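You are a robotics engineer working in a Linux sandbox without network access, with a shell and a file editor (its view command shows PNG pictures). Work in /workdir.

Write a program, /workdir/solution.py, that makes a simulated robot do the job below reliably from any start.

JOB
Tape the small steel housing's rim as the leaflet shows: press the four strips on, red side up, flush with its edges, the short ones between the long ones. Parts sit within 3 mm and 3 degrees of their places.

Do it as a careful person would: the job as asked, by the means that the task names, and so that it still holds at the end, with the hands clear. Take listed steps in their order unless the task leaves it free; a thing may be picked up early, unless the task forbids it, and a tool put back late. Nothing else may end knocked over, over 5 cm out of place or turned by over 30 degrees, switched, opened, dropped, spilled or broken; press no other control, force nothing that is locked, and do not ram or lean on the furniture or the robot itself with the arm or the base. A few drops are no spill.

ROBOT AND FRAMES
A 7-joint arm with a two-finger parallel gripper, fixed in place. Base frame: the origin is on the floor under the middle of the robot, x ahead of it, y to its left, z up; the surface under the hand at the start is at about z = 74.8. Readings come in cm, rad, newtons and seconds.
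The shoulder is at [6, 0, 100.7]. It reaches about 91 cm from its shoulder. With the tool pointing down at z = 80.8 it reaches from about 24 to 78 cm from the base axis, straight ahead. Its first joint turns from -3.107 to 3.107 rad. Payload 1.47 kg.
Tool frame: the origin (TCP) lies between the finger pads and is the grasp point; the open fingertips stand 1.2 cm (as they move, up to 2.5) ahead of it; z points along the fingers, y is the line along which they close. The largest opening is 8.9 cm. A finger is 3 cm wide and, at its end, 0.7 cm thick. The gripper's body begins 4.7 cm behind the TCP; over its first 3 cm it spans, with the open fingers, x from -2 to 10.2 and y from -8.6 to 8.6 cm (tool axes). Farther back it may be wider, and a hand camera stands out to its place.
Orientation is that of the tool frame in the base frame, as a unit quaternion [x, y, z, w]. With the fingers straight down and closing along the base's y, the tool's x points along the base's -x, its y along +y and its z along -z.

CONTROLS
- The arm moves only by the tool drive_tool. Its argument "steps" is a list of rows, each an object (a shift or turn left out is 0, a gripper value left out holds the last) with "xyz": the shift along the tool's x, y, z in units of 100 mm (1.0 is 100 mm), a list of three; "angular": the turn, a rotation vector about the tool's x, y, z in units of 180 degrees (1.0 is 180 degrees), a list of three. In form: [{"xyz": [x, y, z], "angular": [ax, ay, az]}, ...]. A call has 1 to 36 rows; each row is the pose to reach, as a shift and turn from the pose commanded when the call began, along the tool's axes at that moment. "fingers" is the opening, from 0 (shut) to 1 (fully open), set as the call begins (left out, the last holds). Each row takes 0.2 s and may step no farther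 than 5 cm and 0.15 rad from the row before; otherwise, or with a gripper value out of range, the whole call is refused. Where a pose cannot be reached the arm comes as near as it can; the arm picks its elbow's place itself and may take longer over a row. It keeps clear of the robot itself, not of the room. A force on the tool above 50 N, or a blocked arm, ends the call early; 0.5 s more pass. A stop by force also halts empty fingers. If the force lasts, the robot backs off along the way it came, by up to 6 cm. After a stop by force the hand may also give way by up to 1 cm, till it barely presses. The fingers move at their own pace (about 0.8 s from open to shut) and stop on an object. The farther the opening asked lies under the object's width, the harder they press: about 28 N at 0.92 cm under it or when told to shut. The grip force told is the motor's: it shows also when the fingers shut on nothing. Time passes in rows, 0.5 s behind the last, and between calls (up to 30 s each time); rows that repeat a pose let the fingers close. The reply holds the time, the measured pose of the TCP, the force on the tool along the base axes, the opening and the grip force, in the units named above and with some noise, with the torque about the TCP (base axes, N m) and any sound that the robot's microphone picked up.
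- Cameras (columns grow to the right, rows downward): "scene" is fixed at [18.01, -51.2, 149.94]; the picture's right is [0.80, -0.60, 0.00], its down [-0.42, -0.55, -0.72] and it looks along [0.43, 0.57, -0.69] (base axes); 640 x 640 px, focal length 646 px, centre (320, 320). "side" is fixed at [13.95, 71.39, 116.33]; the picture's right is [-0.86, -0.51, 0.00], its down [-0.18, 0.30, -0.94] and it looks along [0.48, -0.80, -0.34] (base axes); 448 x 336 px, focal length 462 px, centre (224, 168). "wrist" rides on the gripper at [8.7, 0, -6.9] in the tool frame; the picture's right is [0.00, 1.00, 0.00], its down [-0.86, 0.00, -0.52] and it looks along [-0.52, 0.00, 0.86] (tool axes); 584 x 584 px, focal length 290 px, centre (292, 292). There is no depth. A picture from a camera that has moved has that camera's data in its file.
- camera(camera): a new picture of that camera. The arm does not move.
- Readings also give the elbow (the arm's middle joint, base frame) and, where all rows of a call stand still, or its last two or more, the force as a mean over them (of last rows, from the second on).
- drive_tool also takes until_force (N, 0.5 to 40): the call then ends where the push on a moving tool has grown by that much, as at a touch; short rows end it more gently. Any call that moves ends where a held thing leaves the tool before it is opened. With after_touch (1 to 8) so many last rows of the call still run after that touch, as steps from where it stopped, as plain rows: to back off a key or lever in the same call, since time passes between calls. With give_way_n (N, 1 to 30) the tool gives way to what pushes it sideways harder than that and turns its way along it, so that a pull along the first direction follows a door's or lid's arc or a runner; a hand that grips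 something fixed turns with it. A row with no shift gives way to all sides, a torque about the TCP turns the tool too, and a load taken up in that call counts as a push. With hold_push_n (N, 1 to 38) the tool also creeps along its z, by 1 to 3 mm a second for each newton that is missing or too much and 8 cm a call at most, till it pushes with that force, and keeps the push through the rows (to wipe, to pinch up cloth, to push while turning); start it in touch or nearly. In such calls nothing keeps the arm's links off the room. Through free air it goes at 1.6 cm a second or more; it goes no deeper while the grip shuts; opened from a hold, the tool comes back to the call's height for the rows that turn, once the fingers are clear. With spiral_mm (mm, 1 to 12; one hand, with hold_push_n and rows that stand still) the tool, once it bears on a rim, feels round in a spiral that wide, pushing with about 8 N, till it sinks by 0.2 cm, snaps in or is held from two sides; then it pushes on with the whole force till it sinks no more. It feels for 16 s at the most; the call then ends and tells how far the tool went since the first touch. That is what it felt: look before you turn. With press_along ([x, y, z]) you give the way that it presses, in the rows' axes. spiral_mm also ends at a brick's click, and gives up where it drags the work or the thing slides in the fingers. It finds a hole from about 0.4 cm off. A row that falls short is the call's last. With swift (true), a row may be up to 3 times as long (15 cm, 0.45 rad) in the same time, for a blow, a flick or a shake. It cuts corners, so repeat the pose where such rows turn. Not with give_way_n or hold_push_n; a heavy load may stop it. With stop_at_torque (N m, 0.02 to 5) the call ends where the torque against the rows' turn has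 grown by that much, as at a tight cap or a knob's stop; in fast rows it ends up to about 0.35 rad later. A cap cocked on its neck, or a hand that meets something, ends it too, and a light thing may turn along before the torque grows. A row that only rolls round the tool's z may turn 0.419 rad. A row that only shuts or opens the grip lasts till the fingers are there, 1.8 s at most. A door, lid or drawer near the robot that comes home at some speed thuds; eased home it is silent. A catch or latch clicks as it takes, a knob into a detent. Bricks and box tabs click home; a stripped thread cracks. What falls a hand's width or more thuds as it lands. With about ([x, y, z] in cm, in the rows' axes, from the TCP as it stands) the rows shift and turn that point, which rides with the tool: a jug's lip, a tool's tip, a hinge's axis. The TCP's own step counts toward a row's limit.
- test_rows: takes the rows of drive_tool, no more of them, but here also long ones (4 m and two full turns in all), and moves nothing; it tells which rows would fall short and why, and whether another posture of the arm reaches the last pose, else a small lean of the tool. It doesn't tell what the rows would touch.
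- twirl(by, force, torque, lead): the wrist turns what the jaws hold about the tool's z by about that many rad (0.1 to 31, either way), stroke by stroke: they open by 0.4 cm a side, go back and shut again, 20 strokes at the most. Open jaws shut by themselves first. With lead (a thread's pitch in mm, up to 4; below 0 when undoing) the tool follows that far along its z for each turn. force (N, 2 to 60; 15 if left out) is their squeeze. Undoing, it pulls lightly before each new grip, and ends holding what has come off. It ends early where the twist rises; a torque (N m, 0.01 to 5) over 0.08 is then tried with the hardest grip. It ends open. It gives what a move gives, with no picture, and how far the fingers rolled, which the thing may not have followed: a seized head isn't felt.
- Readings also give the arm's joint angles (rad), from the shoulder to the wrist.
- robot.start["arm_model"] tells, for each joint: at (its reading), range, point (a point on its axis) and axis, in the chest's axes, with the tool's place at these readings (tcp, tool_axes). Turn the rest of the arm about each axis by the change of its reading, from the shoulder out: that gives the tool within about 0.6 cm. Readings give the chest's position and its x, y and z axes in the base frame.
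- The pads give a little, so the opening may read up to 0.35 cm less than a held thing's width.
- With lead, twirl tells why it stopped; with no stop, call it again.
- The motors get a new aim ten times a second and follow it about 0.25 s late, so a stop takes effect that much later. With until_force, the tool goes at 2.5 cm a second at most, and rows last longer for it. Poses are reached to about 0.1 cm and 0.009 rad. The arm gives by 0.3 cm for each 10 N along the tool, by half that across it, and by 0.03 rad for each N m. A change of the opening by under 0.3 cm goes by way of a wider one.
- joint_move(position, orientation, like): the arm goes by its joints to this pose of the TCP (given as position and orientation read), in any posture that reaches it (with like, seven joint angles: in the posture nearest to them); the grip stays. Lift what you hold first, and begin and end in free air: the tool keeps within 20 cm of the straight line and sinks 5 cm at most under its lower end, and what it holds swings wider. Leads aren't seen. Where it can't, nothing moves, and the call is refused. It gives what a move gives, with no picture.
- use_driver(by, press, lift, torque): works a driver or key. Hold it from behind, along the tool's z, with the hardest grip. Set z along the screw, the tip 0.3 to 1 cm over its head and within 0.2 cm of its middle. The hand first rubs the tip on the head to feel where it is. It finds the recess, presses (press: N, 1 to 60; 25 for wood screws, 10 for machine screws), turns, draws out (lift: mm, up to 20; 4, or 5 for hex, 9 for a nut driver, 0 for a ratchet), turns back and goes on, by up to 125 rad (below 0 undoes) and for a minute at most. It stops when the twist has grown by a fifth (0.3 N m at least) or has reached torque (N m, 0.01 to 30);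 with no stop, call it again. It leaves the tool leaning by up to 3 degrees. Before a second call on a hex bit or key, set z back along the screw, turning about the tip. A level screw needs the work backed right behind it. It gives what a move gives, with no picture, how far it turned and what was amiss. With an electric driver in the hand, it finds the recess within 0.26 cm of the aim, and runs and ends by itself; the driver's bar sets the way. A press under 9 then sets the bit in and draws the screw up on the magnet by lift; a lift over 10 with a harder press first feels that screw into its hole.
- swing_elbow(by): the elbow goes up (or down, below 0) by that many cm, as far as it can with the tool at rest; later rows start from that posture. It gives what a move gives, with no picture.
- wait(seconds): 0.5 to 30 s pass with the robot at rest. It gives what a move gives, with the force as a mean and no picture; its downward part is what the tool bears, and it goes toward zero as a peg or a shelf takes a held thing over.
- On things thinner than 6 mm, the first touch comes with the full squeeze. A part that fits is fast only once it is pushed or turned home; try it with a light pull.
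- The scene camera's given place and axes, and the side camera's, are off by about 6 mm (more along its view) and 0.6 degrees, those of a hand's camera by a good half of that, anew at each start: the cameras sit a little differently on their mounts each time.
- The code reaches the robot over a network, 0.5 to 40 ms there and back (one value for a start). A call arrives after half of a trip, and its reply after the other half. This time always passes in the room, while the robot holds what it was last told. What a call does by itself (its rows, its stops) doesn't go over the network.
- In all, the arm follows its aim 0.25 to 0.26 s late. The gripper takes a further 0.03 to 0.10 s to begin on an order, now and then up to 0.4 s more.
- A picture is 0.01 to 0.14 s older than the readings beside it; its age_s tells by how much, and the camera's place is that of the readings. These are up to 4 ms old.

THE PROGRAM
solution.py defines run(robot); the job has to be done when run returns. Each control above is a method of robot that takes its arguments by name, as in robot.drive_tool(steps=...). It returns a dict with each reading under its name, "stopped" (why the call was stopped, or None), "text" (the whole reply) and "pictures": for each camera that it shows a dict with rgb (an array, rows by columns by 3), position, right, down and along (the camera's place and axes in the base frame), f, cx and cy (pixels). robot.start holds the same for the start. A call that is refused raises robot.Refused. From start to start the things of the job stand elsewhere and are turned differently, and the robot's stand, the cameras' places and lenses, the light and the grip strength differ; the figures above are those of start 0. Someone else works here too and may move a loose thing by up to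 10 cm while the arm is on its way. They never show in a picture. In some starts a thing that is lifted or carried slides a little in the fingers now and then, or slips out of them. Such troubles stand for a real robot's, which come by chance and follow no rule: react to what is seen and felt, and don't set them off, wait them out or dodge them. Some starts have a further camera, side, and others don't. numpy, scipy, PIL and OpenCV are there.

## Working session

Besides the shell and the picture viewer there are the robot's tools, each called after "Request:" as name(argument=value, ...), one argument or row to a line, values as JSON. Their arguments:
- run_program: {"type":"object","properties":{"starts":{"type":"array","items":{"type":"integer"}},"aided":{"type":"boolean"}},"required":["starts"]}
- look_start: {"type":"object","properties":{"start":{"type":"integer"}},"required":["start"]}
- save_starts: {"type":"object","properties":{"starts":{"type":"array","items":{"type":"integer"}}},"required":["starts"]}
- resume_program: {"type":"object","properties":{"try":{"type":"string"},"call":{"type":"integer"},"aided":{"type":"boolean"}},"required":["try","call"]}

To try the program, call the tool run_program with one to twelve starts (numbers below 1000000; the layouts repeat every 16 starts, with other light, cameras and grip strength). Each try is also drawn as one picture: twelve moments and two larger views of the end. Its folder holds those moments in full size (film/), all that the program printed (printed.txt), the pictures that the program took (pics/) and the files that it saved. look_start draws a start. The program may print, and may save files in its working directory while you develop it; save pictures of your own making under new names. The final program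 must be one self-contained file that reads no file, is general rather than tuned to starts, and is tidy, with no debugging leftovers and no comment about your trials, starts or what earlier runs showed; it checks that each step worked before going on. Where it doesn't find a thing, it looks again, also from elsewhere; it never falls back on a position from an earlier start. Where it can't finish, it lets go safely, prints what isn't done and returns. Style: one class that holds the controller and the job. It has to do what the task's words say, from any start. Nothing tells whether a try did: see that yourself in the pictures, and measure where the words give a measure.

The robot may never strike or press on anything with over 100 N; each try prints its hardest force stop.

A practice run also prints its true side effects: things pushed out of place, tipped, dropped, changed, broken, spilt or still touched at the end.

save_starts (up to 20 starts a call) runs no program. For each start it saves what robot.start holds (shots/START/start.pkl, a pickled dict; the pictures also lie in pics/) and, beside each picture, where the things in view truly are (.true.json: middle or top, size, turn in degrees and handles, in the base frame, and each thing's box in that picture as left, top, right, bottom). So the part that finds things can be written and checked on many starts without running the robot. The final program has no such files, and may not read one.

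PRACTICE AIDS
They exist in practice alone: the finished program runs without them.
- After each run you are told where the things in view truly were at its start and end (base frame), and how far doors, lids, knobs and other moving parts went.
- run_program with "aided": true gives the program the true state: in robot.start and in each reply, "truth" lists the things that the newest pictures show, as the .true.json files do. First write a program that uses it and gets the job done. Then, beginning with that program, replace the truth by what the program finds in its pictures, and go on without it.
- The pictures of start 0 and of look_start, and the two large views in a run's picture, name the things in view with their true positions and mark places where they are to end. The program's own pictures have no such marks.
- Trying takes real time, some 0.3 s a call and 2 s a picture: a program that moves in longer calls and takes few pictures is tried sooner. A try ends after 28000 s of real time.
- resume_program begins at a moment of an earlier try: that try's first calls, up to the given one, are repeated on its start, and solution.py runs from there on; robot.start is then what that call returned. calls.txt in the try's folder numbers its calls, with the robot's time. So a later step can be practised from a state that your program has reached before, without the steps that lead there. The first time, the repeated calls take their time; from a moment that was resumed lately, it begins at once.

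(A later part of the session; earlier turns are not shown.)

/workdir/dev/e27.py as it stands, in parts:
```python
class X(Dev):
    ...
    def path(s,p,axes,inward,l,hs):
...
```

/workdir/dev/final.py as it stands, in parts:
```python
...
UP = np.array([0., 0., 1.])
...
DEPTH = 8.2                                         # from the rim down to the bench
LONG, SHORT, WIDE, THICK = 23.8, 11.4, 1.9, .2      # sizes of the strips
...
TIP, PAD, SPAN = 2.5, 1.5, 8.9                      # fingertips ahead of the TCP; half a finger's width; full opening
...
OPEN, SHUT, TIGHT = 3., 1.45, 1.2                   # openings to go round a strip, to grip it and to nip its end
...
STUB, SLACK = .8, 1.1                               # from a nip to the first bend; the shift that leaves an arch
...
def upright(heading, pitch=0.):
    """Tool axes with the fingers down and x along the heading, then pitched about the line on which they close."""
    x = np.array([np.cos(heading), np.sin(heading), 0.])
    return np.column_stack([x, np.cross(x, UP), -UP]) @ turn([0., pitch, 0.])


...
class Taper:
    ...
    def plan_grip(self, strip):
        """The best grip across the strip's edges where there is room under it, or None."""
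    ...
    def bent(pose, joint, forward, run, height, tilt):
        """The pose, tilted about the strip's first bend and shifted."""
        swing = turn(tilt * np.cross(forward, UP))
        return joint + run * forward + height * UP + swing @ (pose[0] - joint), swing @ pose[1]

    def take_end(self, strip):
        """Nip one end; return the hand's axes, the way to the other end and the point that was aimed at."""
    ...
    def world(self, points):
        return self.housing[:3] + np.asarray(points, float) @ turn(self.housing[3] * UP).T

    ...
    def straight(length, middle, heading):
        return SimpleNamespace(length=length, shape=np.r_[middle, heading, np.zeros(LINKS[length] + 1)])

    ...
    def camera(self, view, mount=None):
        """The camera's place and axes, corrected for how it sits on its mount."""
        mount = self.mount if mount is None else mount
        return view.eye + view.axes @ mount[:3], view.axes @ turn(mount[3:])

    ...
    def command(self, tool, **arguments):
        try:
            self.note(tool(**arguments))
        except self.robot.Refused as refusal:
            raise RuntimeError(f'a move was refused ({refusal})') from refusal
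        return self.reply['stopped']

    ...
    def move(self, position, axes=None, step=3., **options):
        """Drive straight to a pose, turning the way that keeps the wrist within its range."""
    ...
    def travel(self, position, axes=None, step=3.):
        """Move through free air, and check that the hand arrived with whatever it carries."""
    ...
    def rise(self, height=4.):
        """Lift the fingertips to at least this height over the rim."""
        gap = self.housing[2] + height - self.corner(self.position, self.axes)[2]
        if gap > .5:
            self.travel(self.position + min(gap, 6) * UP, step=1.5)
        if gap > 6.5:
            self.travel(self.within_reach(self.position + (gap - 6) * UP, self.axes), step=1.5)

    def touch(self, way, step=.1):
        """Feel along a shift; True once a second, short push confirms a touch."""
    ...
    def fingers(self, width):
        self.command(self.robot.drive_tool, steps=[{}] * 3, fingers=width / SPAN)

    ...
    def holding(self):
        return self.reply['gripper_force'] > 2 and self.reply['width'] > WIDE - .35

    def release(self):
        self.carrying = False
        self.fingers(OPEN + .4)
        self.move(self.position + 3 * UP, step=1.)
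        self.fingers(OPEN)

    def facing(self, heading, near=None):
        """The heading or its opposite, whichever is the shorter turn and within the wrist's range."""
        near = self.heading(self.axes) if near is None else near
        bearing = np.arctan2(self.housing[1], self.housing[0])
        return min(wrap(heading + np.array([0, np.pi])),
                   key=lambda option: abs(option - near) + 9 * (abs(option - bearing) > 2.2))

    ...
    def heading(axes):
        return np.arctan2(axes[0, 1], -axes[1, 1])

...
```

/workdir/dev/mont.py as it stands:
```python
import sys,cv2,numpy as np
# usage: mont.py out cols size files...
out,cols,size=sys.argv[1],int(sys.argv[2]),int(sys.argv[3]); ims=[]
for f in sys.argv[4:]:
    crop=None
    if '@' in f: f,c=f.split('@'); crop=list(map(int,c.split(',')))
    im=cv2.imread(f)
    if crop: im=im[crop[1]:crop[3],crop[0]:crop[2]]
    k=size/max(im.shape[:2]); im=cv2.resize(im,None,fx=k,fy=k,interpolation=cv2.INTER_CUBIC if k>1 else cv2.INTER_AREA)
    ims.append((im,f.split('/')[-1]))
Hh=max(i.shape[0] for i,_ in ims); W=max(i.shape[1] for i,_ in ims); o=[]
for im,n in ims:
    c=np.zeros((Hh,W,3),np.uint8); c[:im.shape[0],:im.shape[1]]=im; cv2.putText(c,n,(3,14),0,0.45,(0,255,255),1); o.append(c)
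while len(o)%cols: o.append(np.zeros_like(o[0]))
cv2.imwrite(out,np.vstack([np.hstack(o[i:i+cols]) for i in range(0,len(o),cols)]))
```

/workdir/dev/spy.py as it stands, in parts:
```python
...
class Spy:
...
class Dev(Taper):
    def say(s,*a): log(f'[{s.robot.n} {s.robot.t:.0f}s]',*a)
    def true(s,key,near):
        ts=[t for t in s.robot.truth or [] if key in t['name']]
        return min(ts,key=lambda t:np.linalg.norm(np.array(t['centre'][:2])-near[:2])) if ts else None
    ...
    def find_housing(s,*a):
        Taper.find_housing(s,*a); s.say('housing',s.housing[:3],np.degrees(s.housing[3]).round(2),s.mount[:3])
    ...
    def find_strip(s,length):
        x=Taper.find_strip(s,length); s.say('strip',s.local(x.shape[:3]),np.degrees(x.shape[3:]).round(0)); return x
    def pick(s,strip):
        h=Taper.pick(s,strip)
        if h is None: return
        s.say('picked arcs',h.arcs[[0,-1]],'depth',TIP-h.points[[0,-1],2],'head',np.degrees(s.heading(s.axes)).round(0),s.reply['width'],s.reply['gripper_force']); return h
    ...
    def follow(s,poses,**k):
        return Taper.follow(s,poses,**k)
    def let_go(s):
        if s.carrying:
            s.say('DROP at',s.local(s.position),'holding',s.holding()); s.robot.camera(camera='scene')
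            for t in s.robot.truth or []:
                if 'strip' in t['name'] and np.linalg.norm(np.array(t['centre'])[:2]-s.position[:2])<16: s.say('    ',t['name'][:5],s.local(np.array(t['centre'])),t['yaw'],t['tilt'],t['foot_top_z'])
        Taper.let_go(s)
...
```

```bash
cd /workdir; cat > dev/x12.py <<'EOF'

LIMIT=2500
class W(Dev):
    def now(s):
        s.robot.camera(camera='scene'); return s.true('long',s.spot)
    def fz(s): return s.reply.get('mean force',s.reply['force'])[2]
    def tack(s,push):
        out=[]
        for k in range(4):
            s.touch(-1.*UP)
            if push: s.command(s.robot.drive_tool,steps=[{}]*6,hold_push_n=push)
            F=[]; free=0
            for _ in range(10):
                s.follow([(s.position+.08*UP,s.axes)]*4) if 0 else s.command(s.robot.drive_tool,steps=[{'xyz':(s.axes.T@(.008*UP)).tolist()}]*4)
                F.append(s.fz())
                if F[-1]<-.65: out.append(F); return out,True
                free+=F[-1]<.5
                if free>=3: break
            out.append(F)
            if not s.holding(): raise RuntimeError('lost in tack')
            s.move(s.position+.6*UP,step=.2)
        s.touch(-1.*UP)
        return out,False
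    def ease(s,path,way,n,**k):
        F=[]
        for i in range(1,len(path),n):
            rows=[(p,s.R0) for p in path[i:i+n]]
            s.follow(rows+rows[-1:]*2,**k)
            f=np.array(s.reply.get('mean force',s.reply['force'])); F.append(round(float(f@way),1))
            if not s.holding(): s.say('    F',*F); raise RuntimeError('slipped at %.1f'%(path[i][2]-path[0][2]))
        s.say('    F',*F)
    def reset(s):
        s.hints[LONG]=[(s.spot,0.,30.)]; s.blocked=[]
        strip=s.find_strip(LONG); s.floor=.05-DEPTH
        if s.plan_grip(strip) is None: s.say('RESULT  nogrip'); return
        if s.pick(strip) is None: return
        s.rise(14)
        s.travel(s.world([-12,-18,14+TIP]),upright(s.facing(s.housing[3])))
        s.travel(s.world([-12,-18,-8+TIP+.3])); s.release(); s.spot=s.world([-12,-18,-8])
    def trial(s,path='old',links=4,push=5,give=0,dz=.06,n=12):
        name=f'{path},{links},p{push},g{give},dz{dz}'
        t=s.now(); s.spot=np.array(t['centre'])
        if t['foot_top_z'][1]>74.9: s.reset(); t=s.now(); s.spot=np.array(t['centre'])
        if t['foot_top_z'][1]>74.9: s.say('RESULT  notflat',t['foot_top_z'],t['tilt']); return
        strip=s.straight(LONG,np.r_[t['centre'][:2],74.17],np.radians(t['yaw'])); strip.face=UP; s.floor=.05-DEPTH
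        s.name=name
        axes, forward, corner = s.take_end(strip)
        start, nip = (s.position, s.axes), s.corner(s.position, s.axes); s.R0=axes
        free=links*3.4
        if path=='old':
            height=.57*free; run=free-np.sqrt((free-.37)**2-height**2)
            h=np.arange(0,height,dz); r=run*np.sin(np.pi/2*h/height)
        else:
            slope=.5
            h=np.arange(0,20,dz); r=np.where(h<2.4,.8*h**2/6.8,.68+slope*(h-2.4))
            keep=(free-r)**2+h**2<(free-.37)**2; keep|=h<3
            m=np.flatnonzero(keep)[-1]; h,r=h[:m],r[:m]; height,run=h[-1],r[-1]
        s.ease(s.position+h[:,None]*UP+r[:,None]*forward,forward,n,**({'give_way_n':give} if give else {}))
        slack=SLACK
        steps=np.array([(run, height, 0), (run + .1, .9 * height, .65), (.7 * slack + .3 * run, .45 * height, .6),(slack, .25, 0)])
        s.follow([s.bent(start, nip + STUB * forward, forward, *(before + (after - before) * k / count))
                     for before, after, count in zip(steps, steps[1:], (6, 3, 6)) for k in range(1, count + 1)])
        if not s.holding(): raise RuntimeError('lost in arch')
        F,ok=s.tack(push)
        a=s.now()
        s.release(); b=s.now()
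        s.say('RESULT',name,('OK  ' if b['foot_top_z'][1]>75.2 else 'flat') if a['foot_top_z'][1]>75.2 else 'noarch',ok,a['foot_top_z'][1],b['foot_top_z'][1],'shift',*[round((np.array(x['centre'])-t['centre'])@forward,1) for x in (a,b)],[np.round(f,1).tolist() for f in F])
def run(robot):
    h=W(Spy(robot)); h.fingers(OPEN); h.find_housing(); h.spot=h.world([-12,-18,-8]); h.name=''
    h.pick(h.find_strip(LONG)); h.rise(14)
    h.travel(h.world([-12,-18,14+TIP]),upright(h.heading(h.axes)))
    h.travel(h.world([-12,-18,-8+TIP+.3])); h.release()
    rng=np.random.default_rng(int(abs(h.mount[0])*1e5))
    for k in range(ROUNDS):
      for i in rng.permutation(len(VARS)):
        try: h.trial(**VARS[i])
        except (RuntimeError,LookupError) as e: h.say('RESULT',h.name,'ERR',e); h.let_go()
EOF
cat dev/final.py dev/spy.py dev/x12.py > solution.py
cat >> solution.py <<'EOF'
ROUNDS=3
VARS=[dict(),dict(path='new'),dict(path='new',give=1.),dict(links=6)]
EOF
python -c "import ast;ast.parse(open('solution.py').read())"
```

```text
(no output)
```

Request:
run_program(
  starts=[102,106,107,109],
  aided=true,
)

```text
start 102: the program ran to its end; ended at 1539 s after 789 calls; force stops 0; side effects: none; picture: runs/080_start102/film.png
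truly, at the start (base frame, cm): long foam tape strip middle [58.9, 20.1, 77.7], turned -90.0 degrees; long foam tape strip middle [64.9, 18.5, 77.7], turned -90.0 degrees; short foam tape strip middle [58.8, -32.5, 78.1], turned -91.0 degrees; short foam tape strip middle [64.8, -32.9, 78.1], turned -88.0 degrees; small steel housing middle [57.3, -9.7, 78.7], turned -90.0 degrees
truly, at the end (base frame, cm): long foam tape strip middle [39.3, 3.6, 74.1], turned -89.0 degrees; long foam tape strip middle [64.9, 18.5, 77.7], turned -90.0 degrees; short foam tape strip middle [58.8, -32.5, 78.1], turned -91.0 degrees; short foam tape strip middle [64.8, -32.9, 78.1], turned -88.0 degrees; small steel housing middle [57.3, -9.7, 78.7], turned -90.0 degrees

start 106: the program ran to its end; ended at 1357 s after 721 calls; force stops 0; side effects: none; picture: runs/080_start106/film.png
truly, at the start (base frame, cm): long foam tape strip middle [63.9, 30.1, 77.7], turned -90.0 degrees; long foam tape strip middle [69.9, 28.5, 77.7], turned -90.0 degrees; short foam tape strip middle [63.8, -22.5, 78.1], turned -91.0 degrees; short foam tape strip middle [69.8, -22.9, 78.1], turned -88.0 degrees; small steel housing middle [62.3, 0.3, 78.7], turned -90.0 degrees
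truly, at the end (base frame, cm): long foam tape strip middle [44.4, 13.4, 74.1], turned -90.0 degrees; long foam tape strip middle [69.9, 28.5, 77.7], turned -90.0 degrees; short foam tape strip middle [63.8, -22.5, 78.1], turned -91.0 degrees; short foam tape strip middle [69.8, -22.9, 78.1], turned -88.0 degrees; small steel housing middle [62.3, 0.3, 78.7], turned -90.0 degrees; taping leaflet middle [89.2, 2.5, 87.3], turned -103.0 degrees

start 107: the program ran to its end; ended at 1172 s after 618 calls; force stops 0; side effects: none; picture: runs/080_start107/film.png
truly, at the start (base frame, cm): long foam tape strip middle [58.9, 30.1, 77.7], turned -90.0 degrees; long foam tape strip middle [64.9, 28.5, 77.7], turned -90.0 degrees; short foam tape strip middle [58.8, -22.5, 78.1], turned -91.0 degrees; short foam tape strip middle [64.8, -22.9, 78.1], turned -88.0 degrees; small steel housing middle [57.3, 0.3, 78.7], turned -90.0 degrees
truly, at the end (base frame, cm): long foam tape strip middle [39.8, 14.0, 74.1], turned -88.0 degrees; long foam tape strip middle [64.9, 28.5, 77.7], turned -90.0 degrees; short foam tape strip middle [58.8, -22.5, 78.1], turned -91.0 degrees; short foam tape strip middle [64.8, -22.9, 78.1], turned -88.0 degrees; small steel housing middle [57.3, 0.3, 78.7], turned -90.0 degrees; taping leaflet middle [84.3, -0.8, 87.3], turned -97.0 degrees

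start 109: the program ran to its end; ended at 1521 s after 794 calls; force stops 0; side effects: none; picture: runs/080_start109/film.png
truly, at the start (base frame, cm): long foam tape strip middle [58.9, 30.1, 77.7], turned -90.0 degrees; long foam tape strip middle [64.9, 28.5, 77.7], turned -90.0 degrees; short foam tape strip middle [58.8, -22.5, 78.1], turned -91.0 degrees; short foam tape strip middle [64.8, -22.9, 78.1], turned -88.0 degrees; small steel housing middle [57.3, 0.3, 78.7], turned -90.0 degrees
truly, at the end (base frame, cm): long foam tape strip middle [39.0, 13.3, 74.9], turned -91.0 degrees; long foam tape strip middle [64.9, 28.5, 77.7], turned -90.0 degrees; short foam tape strip middle [58.8, -22.5, 78.1], turned -91.0 degrees; short foam tape strip middle [64.8, -22.9, 78.1], turned -88.0 degrees; small steel housing middle [57.3, 0.3, 78.7], turned -90.0 degrees
```

```bash
cd /workdir; for f in runs/080*/log.txt; do echo $f; grep -E "RESULT|  F " $f | sed 's/^\[[0-9]* [0-9]*s\] *//' | cut -c1-200; done
```

```text
runs/080_start102/log.txt
F -0.1 0.0 -0.2 0.1 -0.3 0.3 -0.3 0.0 -0.3 0.3 0.0
RESULT old,4,p5,g0,dz0.06 noarch False 74.8 74.8 shift 1.1 1.1 [[3.2, 0.5, 0.2, -0.1, -0.0], [3.4, 0.4, 0.2, -0.0], [5.6, 2.9, 0.5, 0.1, 0.0], [3.3, 0.6, -0.0, 0.2, -0.3]]
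F -7.0 -5.7 -1.9 0.5 -0.1 -0.1 -0.2 -0.3 -0.4 -0.0 0.1 -0.1 -0.1 0.1 0.2
RESULT old,6,p5,g0,dz0.06 ERR slipped at 10.1
F 0.7 -0.2 -0.1 -0.4 0.1 0.0 0.3 0.1 -0.1 0.2 0.0 0.2 0.2
RESULT new,4,p5,g0,dz0.06 OK   False 75.4 75.4 shift 0.7 0.7 [[3.3, 0.5, 0.4, -0.1, -0.0], [2.9, 0.7, 0.2, -0.0, 0.0], [3.5, 0.8, 0.1, -0.1, -0.1], [3.2, 0.2, 0.0, -0.1]]
F -0.2 -1.2 0.2 -0.3 -0.4 -0.2 0.1 -0.1 -0.1 0.2 -0.4 -0.1 0.1
RESULT new,4,p5,g1.0,dz0.06 noarch True 74.3 74.3 shift 1.1 1.1 [[9.6, 0.6, -0.2, 0.2, -0.1], [7.4, 7.5, 0.6, -0.7]]
F -6.0 -2.8 0.1 -0.1 -0.5 0.6 0.0 -0.3 0.2 -0.3 -0.1 0.3 -0.4 1.2 0.1 0.2 -0.0
RESULT old,6,p5,g0,dz0.06 flat False 78.1 74.2 shift -0.3 -1.5 [[4.5, 0.9, 1.0, 0.2, -0.4, 0.1], [4.6, 0.6, -0.2, 0.2, 0.0], [0.3, 0.1, -0.1], [4.1, 0.6, 0.2, -0.3, -0.2]]
F -0.9 0.5 0.1 0.3 0.1 0.2 0.3 -0.1 -0.0 0.1 0.2 -0.1 0.3
RESULT new,4,p5,g1.0,dz0.06 OK   False 75.5 75.4 shift 0.9 0.9 [[3.3, 0.4, 0.0, 0.4], [3.6, 0.3, -0.1, 0.0], [3.3, 0.5, 0.1, 0.1], [3.2, 0.1, 0.1, -0.2]]
F 0.8 1.4 -0.1 0.0 0.0 -0.3 -0.2 -0.1 -0.0 -0.0 0.1 0.2 -0.1
RESULT new,4,p5,g0,dz0.06 OK   False 76.1 76.1 shift 0.5 0.5 [[3.3, 0.3, 0.1, -0.1], [3.0, 0.3, -0.2, -0.0], [3.2, 3.4, 0.2, -0.3, 0.2], [2.8, 0.3, 0.3, 0.1]]
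F -6.9 -5.2 -2.9 -0.2 0.0 -0.1 -0.1 0.2 -0.2 0.1 0.1
RESULT old,4,p5,g0,dz0.06 ERR lost in arch
F -7.8 -5.8 -2.0 0.0 -0.6 0.0 0.1 -0.4 0.1 0.0 0.2
RESULT old,4,p5,g0,dz0.06 ERR lost in arch
F 0.2 1.2 -0.4 -0.2 -0.5 -0.5 0.0 -0.3 -0.1 -0.2 0.2 -0.1 0.1
RESULT new,4,p5,g1.0,dz0.06 OK   False 76.1 76.1 shift 0.4 0.4 [[2.8, 0.8, 0.1, 0.1, -0.1], [3.6, 0.3, -0.0, 0.3], [3.0, 3.1, 0.2, 0.0, 0.0], [3.1, 0.2, -0.0, 0.2]]
F 0.5 -0.2 -0.3 -0.3 -0.3 -0.4 -0.6 0.0 -0.1 0.1 0.1 -0.1 -0.2
RESULT new,4,p5,g0,dz0.06 OK   False 76.0 76.0 shift 0.5 0.5 [[2.9, 0.1, -0.0, 0.1], [3.1, 0.1, 0.2, 0.1], [3.0, 0.4, -0.1, 0.0], [3.0, 3.1, 0.8, 0.1, 0.0, 0.0]]
F -0.2 -2.2 -0.3 -0.2 -0.1 -0.2 -0.1 0.2 0.3 -0.2 -0.0 0.3 -0.2 0.1 -0.1 -0.3 -0.1
RESULT old,6,p5,g0,dz0.06 flat False 78.2 74.2 shift -0.2 -1.5 [[3.2, 0.3, 0.0, 0.2], [2.9, 2.7, 0.3, 0.0, -0.3], [2.4, 2.8, 0.3, -0.1, -0.0], [3.4, 0.4, 0.0, -0.1]]
runs/080_start106/log.txt
F -0.2 0.8 -0.2 -0.1 -0.1 0.0 -0.2 0.2 0.1 0.1 0.2 -0.2 0.0
RESULT new,4,p5,g0,dz0.06 flat False 76.0 74.3 shift 0.5 0.1 [[2.9, 2.5, 0.2, 0.1, 0.1], [2.5, -0.2, 0.2, -0.1], [4.8, 3.3, 0.8, -0.2, -0.1, 0.0], [2.8, -0.1, 0.2, -0.0]]
F -4.3 -0.3 -0.4 -0.3 0.1 0.1 -0.0 -0.1 -0.1 0.0 -0.1 -0.5 0.2 0.0 -0.1 0.4 0.3
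RESULT old,6,p5,g0,dz0.06 flat False 77.8 74.2 shift 0.0 -1.0 [[3.2, 0.7, 0.0, -0.1, 0.2], [2.9, 0.9, 0.1, -0.0, -0.1], [2.5, 1.1, -0.4, 0.1, 0.0], [5.7, 3.8, 0.7, 0.1, -0.2, -0.2]]
F -5.6 -10.6 -0.1
RESULT old,4,p5,g0,dz0.06 ERR slipped at 1.5
F 0.0 0.1 0.1 -0.2 0.1 -0.1 -0.1 -0.1 0.2 -0.1 -0.1 0.1 0.0
RESULT new,4,p5,g1.0,dz0.06 OK   False 76.1 76.1 shift 0.6 0.6 [[2.2, 0.5, 0.1, 0.2, -0.2], [2.8, 2.7, -0.1, 0.1, -0.2], [3.0, 0.4, 0.1, 0.1], [2.4, 2.7, 0.5, -0.0, 0.2]]
F 0.2 0.1 -0.2 0.4 0.3 0.1 -0.2 -0.2 0.2 0.1 -0.3 0.1 0.2 -0.1 0.3 -0.1 0.2
RESULT old,6,p5,g0,dz0.06 flat False 78.1 74.4 shift -0.2 -1.5 [[2.3, 0.5, -0.1, -0.3, 0.3], [4.4, 2.4, 0.7, -0.4, -0.2, 0.0], [3.0, 0.1, -0.3, -0.1], [5.3, 3.0, 0.1, -0.0, 0.3]]
F -2.5 -2.1 -2.2 -0.2 -0.0 0.0 0.1 0.2 0.2 -0.1 0.2
RESULT old,4,p5,g0,dz0.06 noarch False 74.8 74.8 shift 0.9 0.9 [[2.8, 0.7, 0.2, 0.1, -0.1], [3.5, 0.3, -0.0, 0.2], [2.7, 0.7, 0.2, -0.2, 0.1], [2.7, 0.7, -0.3, -0.3, -0.0]]
F -0.2 -0.1 -0.1 0.0 -0.3 -0.3 -0.1 -0.3 -0.1 -0.1 0.2 -0.2 -0.0
RESULT new,4,p5,g1.0,dz0.06 OK   False 75.5 75.5 shift 0.6 0.6 [[3.7, 4.0, 2.3, 0.3, -0.2, 0.2], [4.3, 2.4, -0.0, -0.1, 0.1], [4.1, 2.8, -0.2, -0.1, -0.1], [2.7, 0.4, -0.1, -0.4]]
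RESULT  notflat [74.0, 75.3] 15
F 0.4 -0.2 -0.1 -0.2 -0.0 -0.1 -0.1 0.2 0.1 0.1 -0.3
RESULT old,4,p5,g0,dz0.06 OK   False 76.2 76.2 shift 0.5 0.5 [[5.3, 2.8, 0.7, 0.2, 0.1, 0.1], [3.3, 0.2, 0.2, 0.0], [3.0, 0.5, 0.1, 0.3], [3.1, 0.1, -0.0, 0.0]]
F -6.5 -6.1 -1.4 -0.1 -0.1 -0.2 -0.3
RESULT old,6,p5,g0,dz0.06 ERR slipped at 4.4
F -0.1 -0.7 -0.2 -0.2 -0.1 -0.3 0.0 -0.1 -0.3 -0.2 0.2 0.2 -0.0
RESULT new,4,p5,g0,dz0.06 flat False 76.0 74.2 shift 0.5 0.0 [[2.9, 0.6, -0.1, -0.0, 0.0], [2.8, 0.3, 0.2, 0.1], [3.0, 0.3, 0.1, 0.1], [3.1, 0.2, -0.2, -0.1]]
F -0.5 -0.2 0.1 -0.0 -0.2 -0.2 -0.2 0.1 0.0 0.1 0.1 0.2 -0.2
RESULT new,4,p5,g1.0,dz0.06 ERR lost in arch
runs/080_start107/log.txt
F 0.5 0.2 0.2 0.0 -0.0 0.1 -0.2 0.1 0.1 0.1 0.2 -0.1 0.1
RESULT new,4,p5,g1.0,dz0.06 noarch False 74.3 74.2 shift 1.0 1.0 [[3.2, 0.6, 0.0, -0.1, -0.1], [3.0, 0.4, 0.1, -0.4], [2.9, 0.4, -0.2, 0.2], [2.9, 0.6, 0.4, -0.3, -0.4]]
F -0.1 0.2 -0.2 0.2 -0.1 0.0 -0.0 -0.1 -0.3 0.0 -0.4 0.5 -0.2
RESULT new,4,p5,g0,dz0.06 noarch True 74.3 74.3 shift 1.2 1.2 [[3.2, 0.2, -1.2]]
F -6.2 -0.0 0.1 -0.4 -0.2 0.2 0.3 -0.4 -0.5 0.1 -0.4
RESULT old,4,p5,g0,dz0.06 flat False 75.9 74.3 shift 0.5 0.0 [[0.8, 0.4, -0.1, 0.2], [2.9, 0.4, 0.1, -0.0], [5.2, 3.0, 0.2, 0.1, 0.4], [2.9, 3.0, -0.2, 0.0, -0.4]]
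F -0.4 -2.2 -3.7 -0.3 -0.2 0.1 -0.2 -0.1 -0.4 -0.4 0.0 -0.1 -0.1 -0.1 0.0 -0.2 0.1
RESULT old,6,p5,g0,dz0.06 noarch False 74.9 74.9 shift 0.9 0.9 [[3.6, 0.6, 0.1, 0.2, 0.1], [3.7, 0.4, -0.1, -0.3], [4.0, 0.4, 0.2, -0.3], [3.8, 0.4, 0.1, 0.0]]
F 0.4 -0.1 -0.2 0.1 -0.1 -0.2 -0.1 0.1 0.3 -0.3 0.2
RESULT old,4,p5,g0,dz0.06 noarch False 74.6 74.2 shift 1.0 1.0 [[3.0, 0.4, 0.1, 0.1], [3.0, 0.3, -0.3, 0.4], [3.0, 0.2, 0.1, -0.0], [3.1, 0.7, 0.2, -0.0, 0.2]]
F -6.4 -5.5 -2.2 0.4 0.1 0.0 -0.2 0.2 0.1 -0.1 0.1 0.2 0.6
RESULT old,6,p5,g0,dz0.06 ERR slipped at 8.7
F 0.6 -2.2 -0.1 0.1 -0.2 -0.2 0.1 -0.1 0.0 0.1 0.3 -0.2 0.1
RESULT new,4,p5,g0,dz0.06 noarch True 74.5 74.5 shift 1.3 1.3 [[4.5, 2.4, 0.1, -1.1]]
F -1.4 -1.4 -1.1 -0.3 0.3 0.0 0.1 0.4 0.1 -0.3 -0.0 0.1 0.2
RESULT new,4,p5,g1.0,dz0.06 noarch False 74.5 74.3 shift 0.9 0.9 [[3.8, 0.5, 0.2, -0.1, 0.1], [5.6, 3.1, 0.5, -0.1, 0.0, 0.0], [3.5, 0.5, -0.3, -0.3], [3.6, 0.6, -0.4, -0.3, -0.2]]
F -5.8 -9.0 -2.9 -0.5 -0.5 0.1 -0.4 -0.3 -0.1 -0.2 -0.5
RESULT old,6,p5,g0,dz0.06 ERR slipped at 7.3
F -0.3 -0.1 -0.2 0.0 -0.1 0.1 -0.4 0.2 0.2 0.1 0.0 -0.4 -0.1
RESULT new,4,p5,g1.0,dz0.06 noarch False 74.7 74.7 shift 1.0 1.0 [[3.4, 0.9, 0.0, -0.2, -0.0], [2.9, 3.2, 0.3, -0.2, -0.3], [5.9, 3.4, 0.0, 0.3, -0.2], [3.3, -0.1, 0.2, -0.2]]
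F -5.5 -4.5 -2.1 -0.1
RESULT old,4,p5,g0,dz0.06 ERR slipped at 2.2
F 0.7 -0.2 0.0 -0.2 -0.0 -0.1 -0.4 0.2 0.0 0.3 0.2 -0.2 -0.1
RESULT new,4,p5,g0,dz0.06 flat False 76.1 74.2 shift 0.6 0.1 [[2.6, 2.8, 0.9, -0.0, 0.1, -0.3], [3.3, 0.3, -0.2, -0.0], [3.1, 0.3, 0.0, -0.0], [3.2, 0.3, -0.0, 0.2]]
runs/080_start109/log.txt
F 0.5 -0.1 -0.3 0.2 -0.2 0.0 -0.4 -0.1 -0.0 -0.2 0.1 -0.3 0.1
RESULT new,4,p5,g1.0,dz0.06 noarch True 74.3 74.3 shift 1.2 1.2 [[3.6, 1.0, -0.7]]
F -9.0 -0.3 0.1 -0.2 -0.3 0.2 0.0 0.2 0.0 -0.2 -0.2
RESULT old,4,p5,g0,dz0.06 OK   False 76.1 76.1 shift 0.5 0.5 [[3.1, 0.5, -0.2, -0.1, -0.1], [7.0, 6.3, 3.5, 0.3, 0.4, -0.1], [3.3, 0.4, 0.3, -0.1], [3.1, 0.1, 0.1, -0.1]]
F -0.2 -0.1 -0.1 -0.1 -0.2 0.0 -0.0 -0.1 -0.0 0.1 0.1 -0.1 -0.1 0.1 -0.1 0.3 0.2
RESULT old,6,p5,g0,dz0.06 noarch True 74.3 74.3 shift 1.3 1.3 [[2.2, 3.4, -0.5, -1.2]]
F 0.5 0.0 -0.3 -0.2 -0.5 -0.2 -0.2 -0.3 -0.0 -0.1 -0.2 -0.3 0.0
RESULT new,4,p5,g0,dz0.06 noarch False 74.9 74.9 shift 0.9 0.9 [[3.2, 0.1, 0.0, 0.1], [1.1, -0.1, -0.1, -0.2], [3.0, 0.6, 0.0, 0.3, 0.3], [2.9, 0.5, 0.2, 0.1, -0.2]]
F 0.7 -2.2 0.4 -0.1 -0.0 0.2 -0.2 -0.0 0.1 -0.2 0.0 0.2 0.0
RESULT new,4,p5,g0,dz0.06 flat False 75.6 74.2 shift 0.7 0.4 [[6.1, 3.6, -0.1, -0.1, 0.1], [3.3, 3.8, 0.6, -0.1, 0.1, -0.2], [0.4, 0.6, -0.2, 0.0], [0.1, -0.2, 0.2]]
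F -1.4 0.1 -0.4 0.0 0.3 -0.2 -0.2 -0.3 0.1 0.1 0.1 0.2 -0.2
RESULT new,4,p5,g1.0,dz0.06 OK   False 75.7 75.7 shift 0.4 0.4 [[2.4, -0.1, 0.3, -0.1], [2.7, 0.2, 0.2, 0.1], [4.0, 0.8, -0.3, 0.0, 0.0], [3.2, 0.5, -0.0, -0.2, -0.3]]
F -0.3 0.1 -0.1 -0.1 0.1 -0.2 0.0 -0.0 -0.1 -0.0 -0.6 -0.0 0.1 -0.2 0.3 -0.2 0.2
RESULT old,6,p5,g0,dz0.06 flat False 76.0 74.4 shift 0.4 -0.1 [[0.1, -0.0, -0.3], [2.6, -0.2, -0.1, 0.2], [3.1, 3.1, -0.1, 0.2, 0.1], [5.1, 0.6, -0.2, -0.2, 0.1]]
F -0.4 -0.0 -0.3 -0.4 -0.0 -0.1 0.1 -0.1 -0.6 -0.2 -0.0
RESULT old,4,p5,g0,dz0.06 OK   False 75.9 75.9 shift 0.4 0.4 [[2.7, 0.5, 0.1, -0.1], [3.1, 2.5, 0.1, -0.2, 0.1], [2.9, 0.3, 0.3, -0.5], [3.7, 0.4, 0.1, 0.2]]
F 0.4 -0.4 -0.8 0.1 -0.1 0.0 -0.1 0.2 -0.3 -0.2 -0.0
RESULT old,4,p5,g0,dz0.06 flat False 76.1 74.3 shift 0.5 0.0 [[0.6, -0.4, -0.2, 0.1], [7.4, 0.7, 0.1, 0.1, 0.1], [0.6, 0.1, 0.1, -0.0], [0.7, 0.2, 0.5, 0.1, -0.1]]
F 0.1 -0.1 -0.0 0.1 0.3 -0.1 -0.1 0.0 -0.0 -0.1 0.1 -0.3 0.0
RESULT new,4,p5,g1.0,dz0.06 noarch False 74.9 74.9 shift 1.0 1.0 [[3.0, 0.4, 0.1, -0.0], [0.7, 0.0, -0.3, 0.2], [3.7, 0.0, 0.2, 0.0], [3.2, 0.4, 0.1, -0.1]]
F 0.2 -0.2 -0.3 -0.2 -0.2 0.1 0.3 0.1 -0.2 -0.3 -0.2 -0.2 -0.1 -0.1 -0.1 0.3 0.1
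RESULT old,6,p5,g0,dz0.06 ERR lost in arch
F 0.1 -0.4 -0.2 0.3 0.3 -0.0 -0.0 0.1 0.2 -0.0 0.1 0.1 0.1
RESULT new,4,p5,g0,dz0.06 OK   False 75.7 75.7 shift 0.7 0.7 [[4.0, 3.9, 0.8, -0.2, 0.2, 0.1], [4.2, 0.7, -0.0, -0.0, 0.2], [4.2, 0.2, -0.0, -0.4], [0.6, 0.4, -0.1, 0.1]]
```

View /workdir/runs/080_start107/film.png

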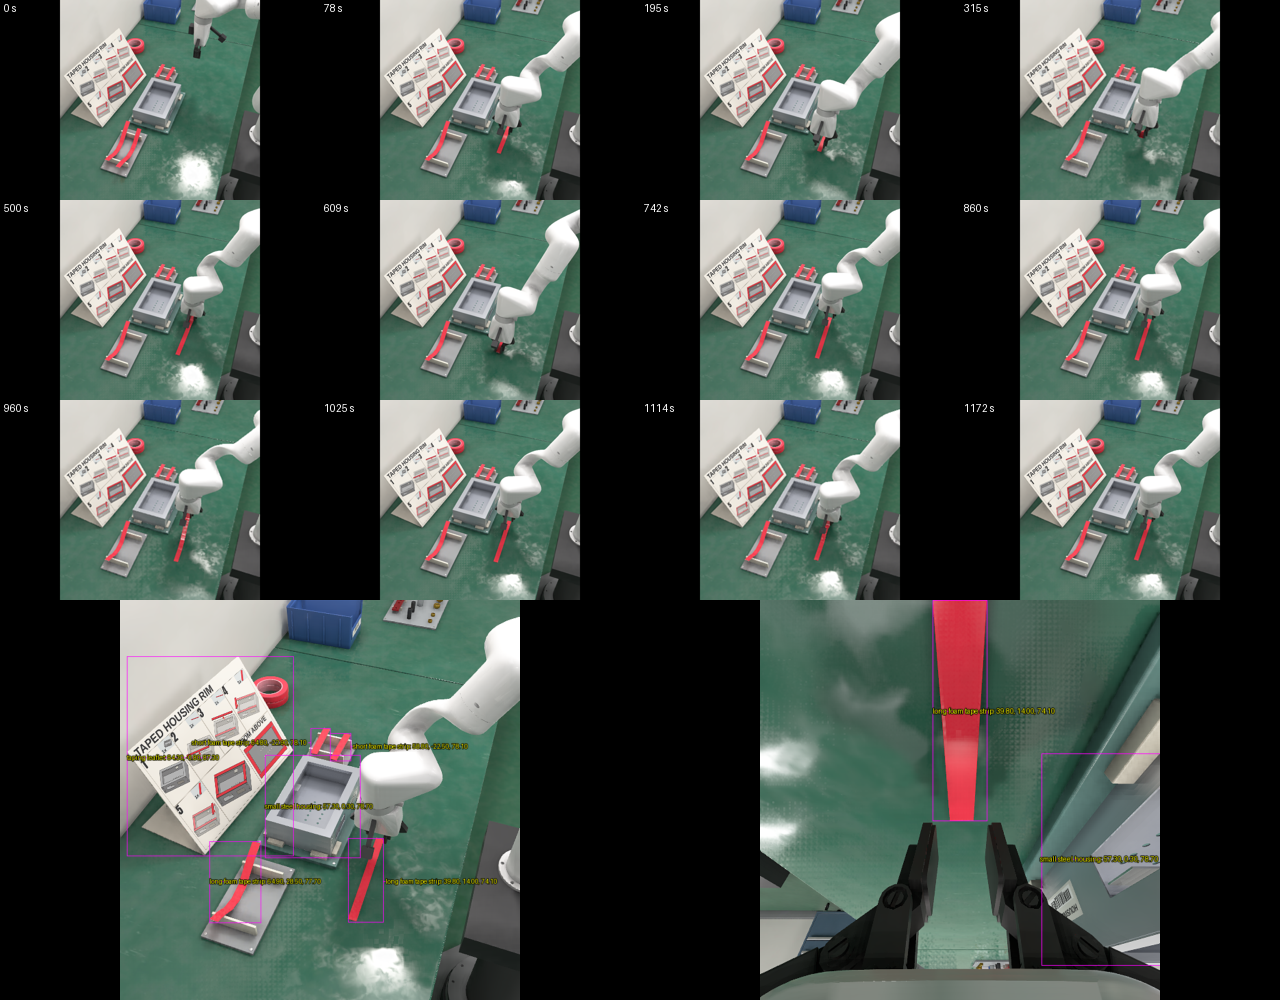

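```bash
cd /workdir; ls runs/080_start107/pics | head -40; cat dev/geo.py | head -40
```

```text
000_scene.json
000_scene.png
000_side.json
000_side.png
000_wrist.json
000_wrist.png
005_wrist.json
005_wrist.png
008_wrist.json
008_wrist.png
010_wrist.json
010_wrist.png
012_wrist.json
012_wrist.png
015_wrist.json
015_wrist.png
017_wrist.json
017_wrist.png
029_wrist.json
029_wrist.png
031_wrist.json
031_wrist.png
033_wrist.json
033_wrist.png
036_wrist.json
036_wrist.png
038_wrist.json
038_wrist.png
040_wrist.json
040_wrist.png
057_scene.json
057_scene.png
130_scene.json
130_scene.png
134_scene.json
134_scene.png
135_scene.json
135_scene.png
168_scene.json
168_scene.png
import numpy as np, pickle, cv2
np.set_printoptions(precision=2,suppress=True,linewidth=200)
def load(f): return pickle.load(open(f,'rb'))
def ray(pic,u,v):
    return np.array(pic['along'])+np.multiply.outer((np.asarray(u)-pic['cx'])/pic['f'],pic['right'])+np.multiply.outer((np.asarray(v)-pic['cy'])/pic['f'],pic['down'])
def hit(pic,u,v,ax,val):
    r=ray(pic,u,v); t=(val-pic['position'][ax])/r[...,ax]; return pic['position']+r*t[...,None]
def proj(pic,P):
    d=np.asarray(P)-pic['position']; z=d@pic['along']; return np.stack([pic['cx']+pic['f']*(d@pic['right'])/z,pic['cy']+pic['f']*(d@pic['down'])/z],-1)
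def red(rgb):
    r=rgb.astype(float); return (r[...,0]-np.maximum(r[...,1],r[...,2]))/(r[...,0]+10)>0.35
```

```bash
cd /workdir; cat runs/068_start113/printed.txt; ls runs/068_start113; ls runs/068_start113/pics | grep png | tr '\n' ' '; wc -l runs/068_start113/calls.txt; head -5 runs/068_start113/calls.txt | cut -c1-200
```

```text
near long strip: the strip slipped out of the fingers; trying again
near long strip: the strip slipped out of the fingers; trying again
near long strip: the strip slipped out of the fingers; trying again
near long strip: the strip slipped out of the fingers; trying again
near long strip: the strip slipped out of the fingers; trying again
near long strip: it is not flush with the rim; laying it again
near long strip: the strip slipped out of the fingers; trying again
near long strip: it is not flush with the rim; laying it again
near long strip: it is nowhere to be seen
far long strip: it is nowhere to be seen
left short strip: the fingers did not catch the strip; trying again
left short strip: it lies where the fingers cannot get at it
right short strip: it stands on edge where the fingers cannot get at it
not done: near long strip, far long strip, left short strip, right short strip
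calls.txt
film
film.png
pics
printed.txt
solution.py
000_scene.png 000_side.png 000_wrist.png 005_wrist.png 008_wrist.png 010_wrist.png 012_wrist.png 015_wrist.png 017_wrist.png 029_wrist.png 031_wrist.png 033_wrist.png 036_wrist.png 038_wrist.png 040_wrist.png 056_wrist.png 058_wrist.png 060_wrist.png 084_wrist.png 086_wrist.png 089_wrist.png 114_wrist.png 116_wrist.png 119_wrist.png 138_wrist.png 140_wrist.png 142_wrist.png 167_wrist.png 169_wrist.png 171_wrist.png 195_wrist.png 197_wrist.png 199_wrist.png 216_wrist.png 218_wrist.png 220_wrist.png 244_wrist.png 246_wrist.png 248_wrist.png 272_wrist.png 275_wrist.png 277_wrist.png 294_wrist.png 296_wrist.png 298_wrist.png 347_wrist.png 349_wrist.png 351_wrist.png 353_wrist.png 355_wrist.png 357_wrist.png 359_wrist.png 361_wrist.png 364_wrist.png 366_wrist.png 368_wrist.png 370_wrist.png 372_wrist.png 374_wrist.png 376_wrist.png 378_wrist.png 380_wrist.png 393_wrist.png 395_wrist.png 397_wrist.png 421_wrist.png 423_wrist.png 425_wrist.png 427_wrist.png 429_wrist.png 432_wrist.png 434_wrist.png 436_wrist.png 438_wrist.png 440_wrist.png 442_wrist.png 444_wrist.png 446_wrist.png 448_wrist.png 450_wrist.png 452_wrist.png 454_wrist.png 456_wrist.png 458_wrist.png 460_wrist.png 463_wrist.png 465_wrist.png 467_wrist.png 469_wrist.png 471_wrist.png 473_wrist.png 475_wrist.png 477_wrist.png 479_wrist.png 481_wrist.png 483_wrist.png 485_wrist.png 488_wrist.png 490_wrist.png 492_wrist.png 494_wrist.png 496_wrist.png 498_wrist.png 500_wrist.png 502_wrist.png 504_wrist.png 506_wrist.png 508_wrist.png 510_wrist.png 512_wrist.png 515_wrist.png 517_wrist.png 519_wrist.png 521_wrist.png 523_wrist.png 525_wrist.png 527_wrist.png 529_wrist.png 534_wrist.png 536_wrist.png 538_wrist.png 541_wrist.png 543_wrist.png 545_wrist.png 547_wrist.png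 549_wrist.png 551_wrist.png 553_wrist.png 555_wrist.png 557_wrist.png 559_wrist.png 561_wrist.png 563_wrist.png 565_wrist.png 568_wrist.png 570_wrist.png 572_wrist.png 574_wrist.png 576_wrist.png 578_wrist.png 580_wrist.png 582_wrist.png 584_wrist.png 586_wrist.png 588_wrist.png 590_wrist.png 592_wrist.png 594_wrist.png 596_wrist.png 599_wrist.png 601_wrist.png 603_wrist.png 605_wrist.png 607_wrist.png 609_wrist.png 611_wrist.png 613_wrist.png 618_wrist.png 620_wrist.png 622_wrist.png 665_wrist.png 667_wrist.png 669_wrist.png 672_wrist.png 674_wrist.png 676_wrist.png 678_wrist.png 680_wrist.png 682_wrist.png 684_wrist.png 686_wrist.png 688_wrist.png 693_wrist.png 695_wrist.png 697_wrist.png 699_wrist.png 701_wrist.png 703_wrist.png 706_wrist.png 708_wrist.png 710_wrist.png 712_wrist.png 714_wrist.png 716_wrist.png 718_wrist.png 720_wrist.png 722_wrist.png 724_wrist.png 726_wrist.png 728_wrist.png 730_wrist.png 732_wrist.png 734_wrist.png 736_wrist.png 738_wrist.png 740_wrist.png 743_wrist.png 745_wrist.png 747_wrist.png 749_wrist.png 751_wrist.png 753_wrist.png 697 runs/068_start113/calls.txt
1 1.8 s drive_tool
2 6.9 s joint_move
3 8.0 s drive_tool
4 8.0 s camera
5 14.6 s drive_tool
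```

View /workdir/runs/068_start113/film.png

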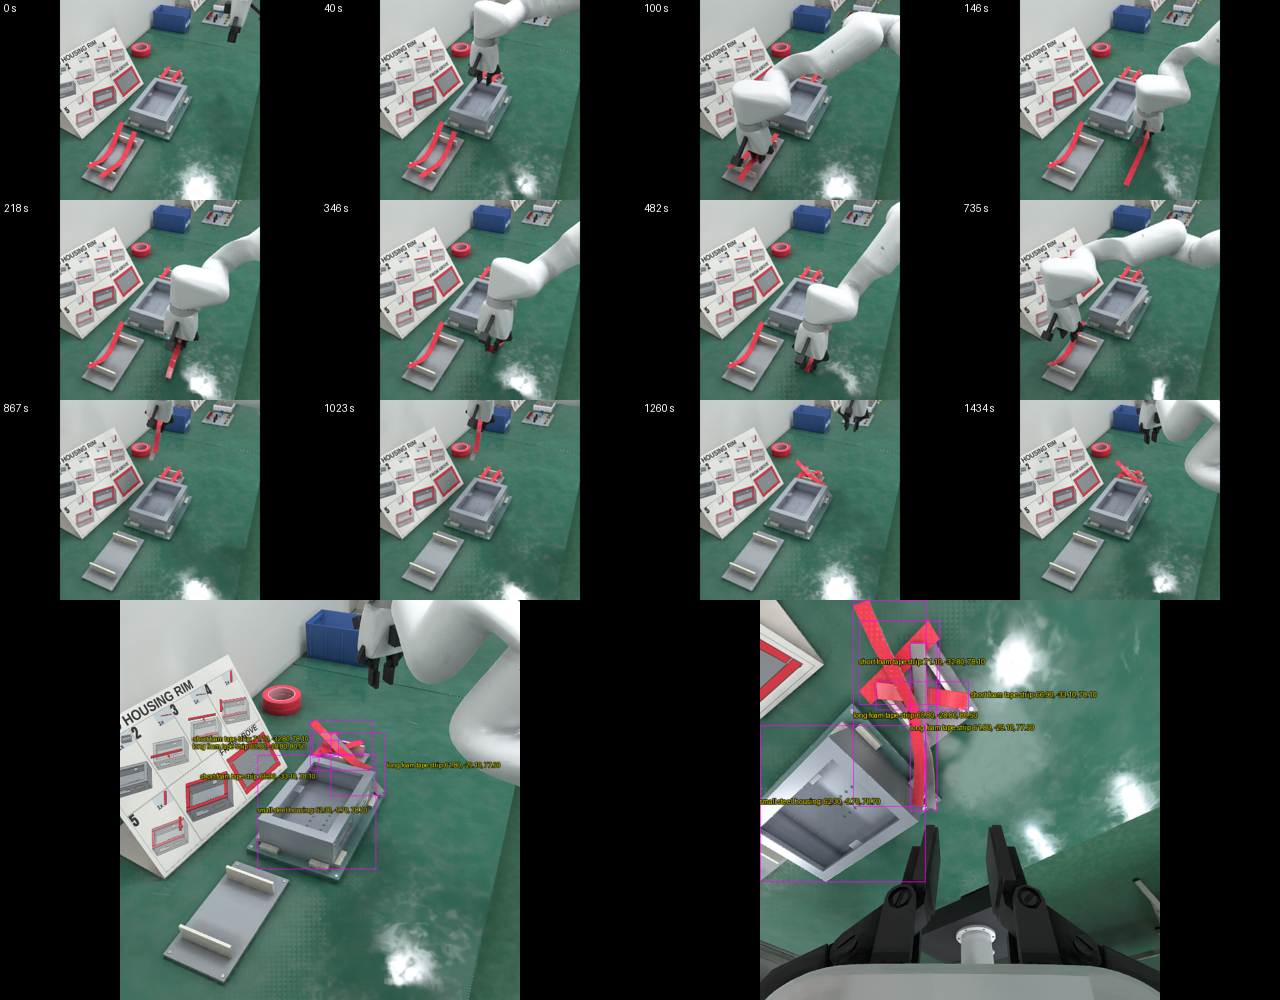

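```bash
cd /workdir/runs/068_start113/pics; python /workdir/dev/mont.py /tmp/m.png 4 380 272_wrist.png 275_wrist.png 294_wrist.png 296_wrist.png 298_wrist.png 347_wrist.png 349_wrist.png 353_wrist.png 395_wrist.png 421_wrist.png 425_wrist.png 440_wrist.png; sed -n 255,325p ../calls.txt | tr '\n' ';'
```

```text
255 581.8 s camera;256 585.6 s drive_tool;257 587.1 s drive_tool;258 590.2 s drive_tool;259 591.6 s drive_tool;260 592.7 s drive_tool;261 594.5 s drive_tool;262 595.6 s drive_tool;263 596.6 s drive_tool;264 598.1 s drive_tool;265 600.9 s drive_tool;266 602.0 s drive_tool;267 603.1 s drive_tool;268 605.0 s drive_tool;269 606.1 s drive_tool;270 607.0 s drive_tool;271 608.5 s drive_tool;272 611.3 s drive_tool;273 612.5 s drive_tool;274 613.6 s drive_tool;275 615.5 s drive_tool;276 616.6 s drive_tool;277 617.5 s drive_tool;278 619.0 s drive_tool;279 619.9 s drive_tool;280 624.0 s drive_tool;281 625.4 s drive_tool;282 627.1 s drive_tool;283 634.8 s drive_tool;284 642.5 s drive_tool;285 645.5 s drive_tool;286 647.2 s drive_tool;287 650.1 s drive_tool;288 652.8 s drive_tool;289 659.5 s drive_tool;290 660.5 s drive_tool;291 661.4 s drive_tool;292 662.3 s drive_tool;293 663.2 s drive_tool;294 664.1 s drive_tool;295 665.0 s drive_tool;296 666.7 s drive_tool;297 668.2 s drive_tool;298 669.3 s drive_tool;299 670.3 s drive_tool;300 672.4 s drive_tool;301 672.4 s camera;302 674.1 s drive_tool;303 674.1 s camera;304 675.6 s drive_tool;305 675.6 s camera;306 677.1 s drive_tool;307 677.1 s camera;308 678.6 s drive_tool;309 678.6 s camera;310 688.6 s drive_tool;311 688.6 s camera;312 690.1 s drive_tool;313 690.2 s camera;314 691.9 s drive_tool;315 691.9 s camera;316 697.8 s drive_tool;317 697.8 s camera;318 699.3 s drive_tool;319 699.3 s camera;320 700.9 s drive_tool;321 700.9 s camera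;322 707.2 s drive_tool;323 707.2 s camera;324 708.8 s drive_tool;325 708.8 s camera;
```

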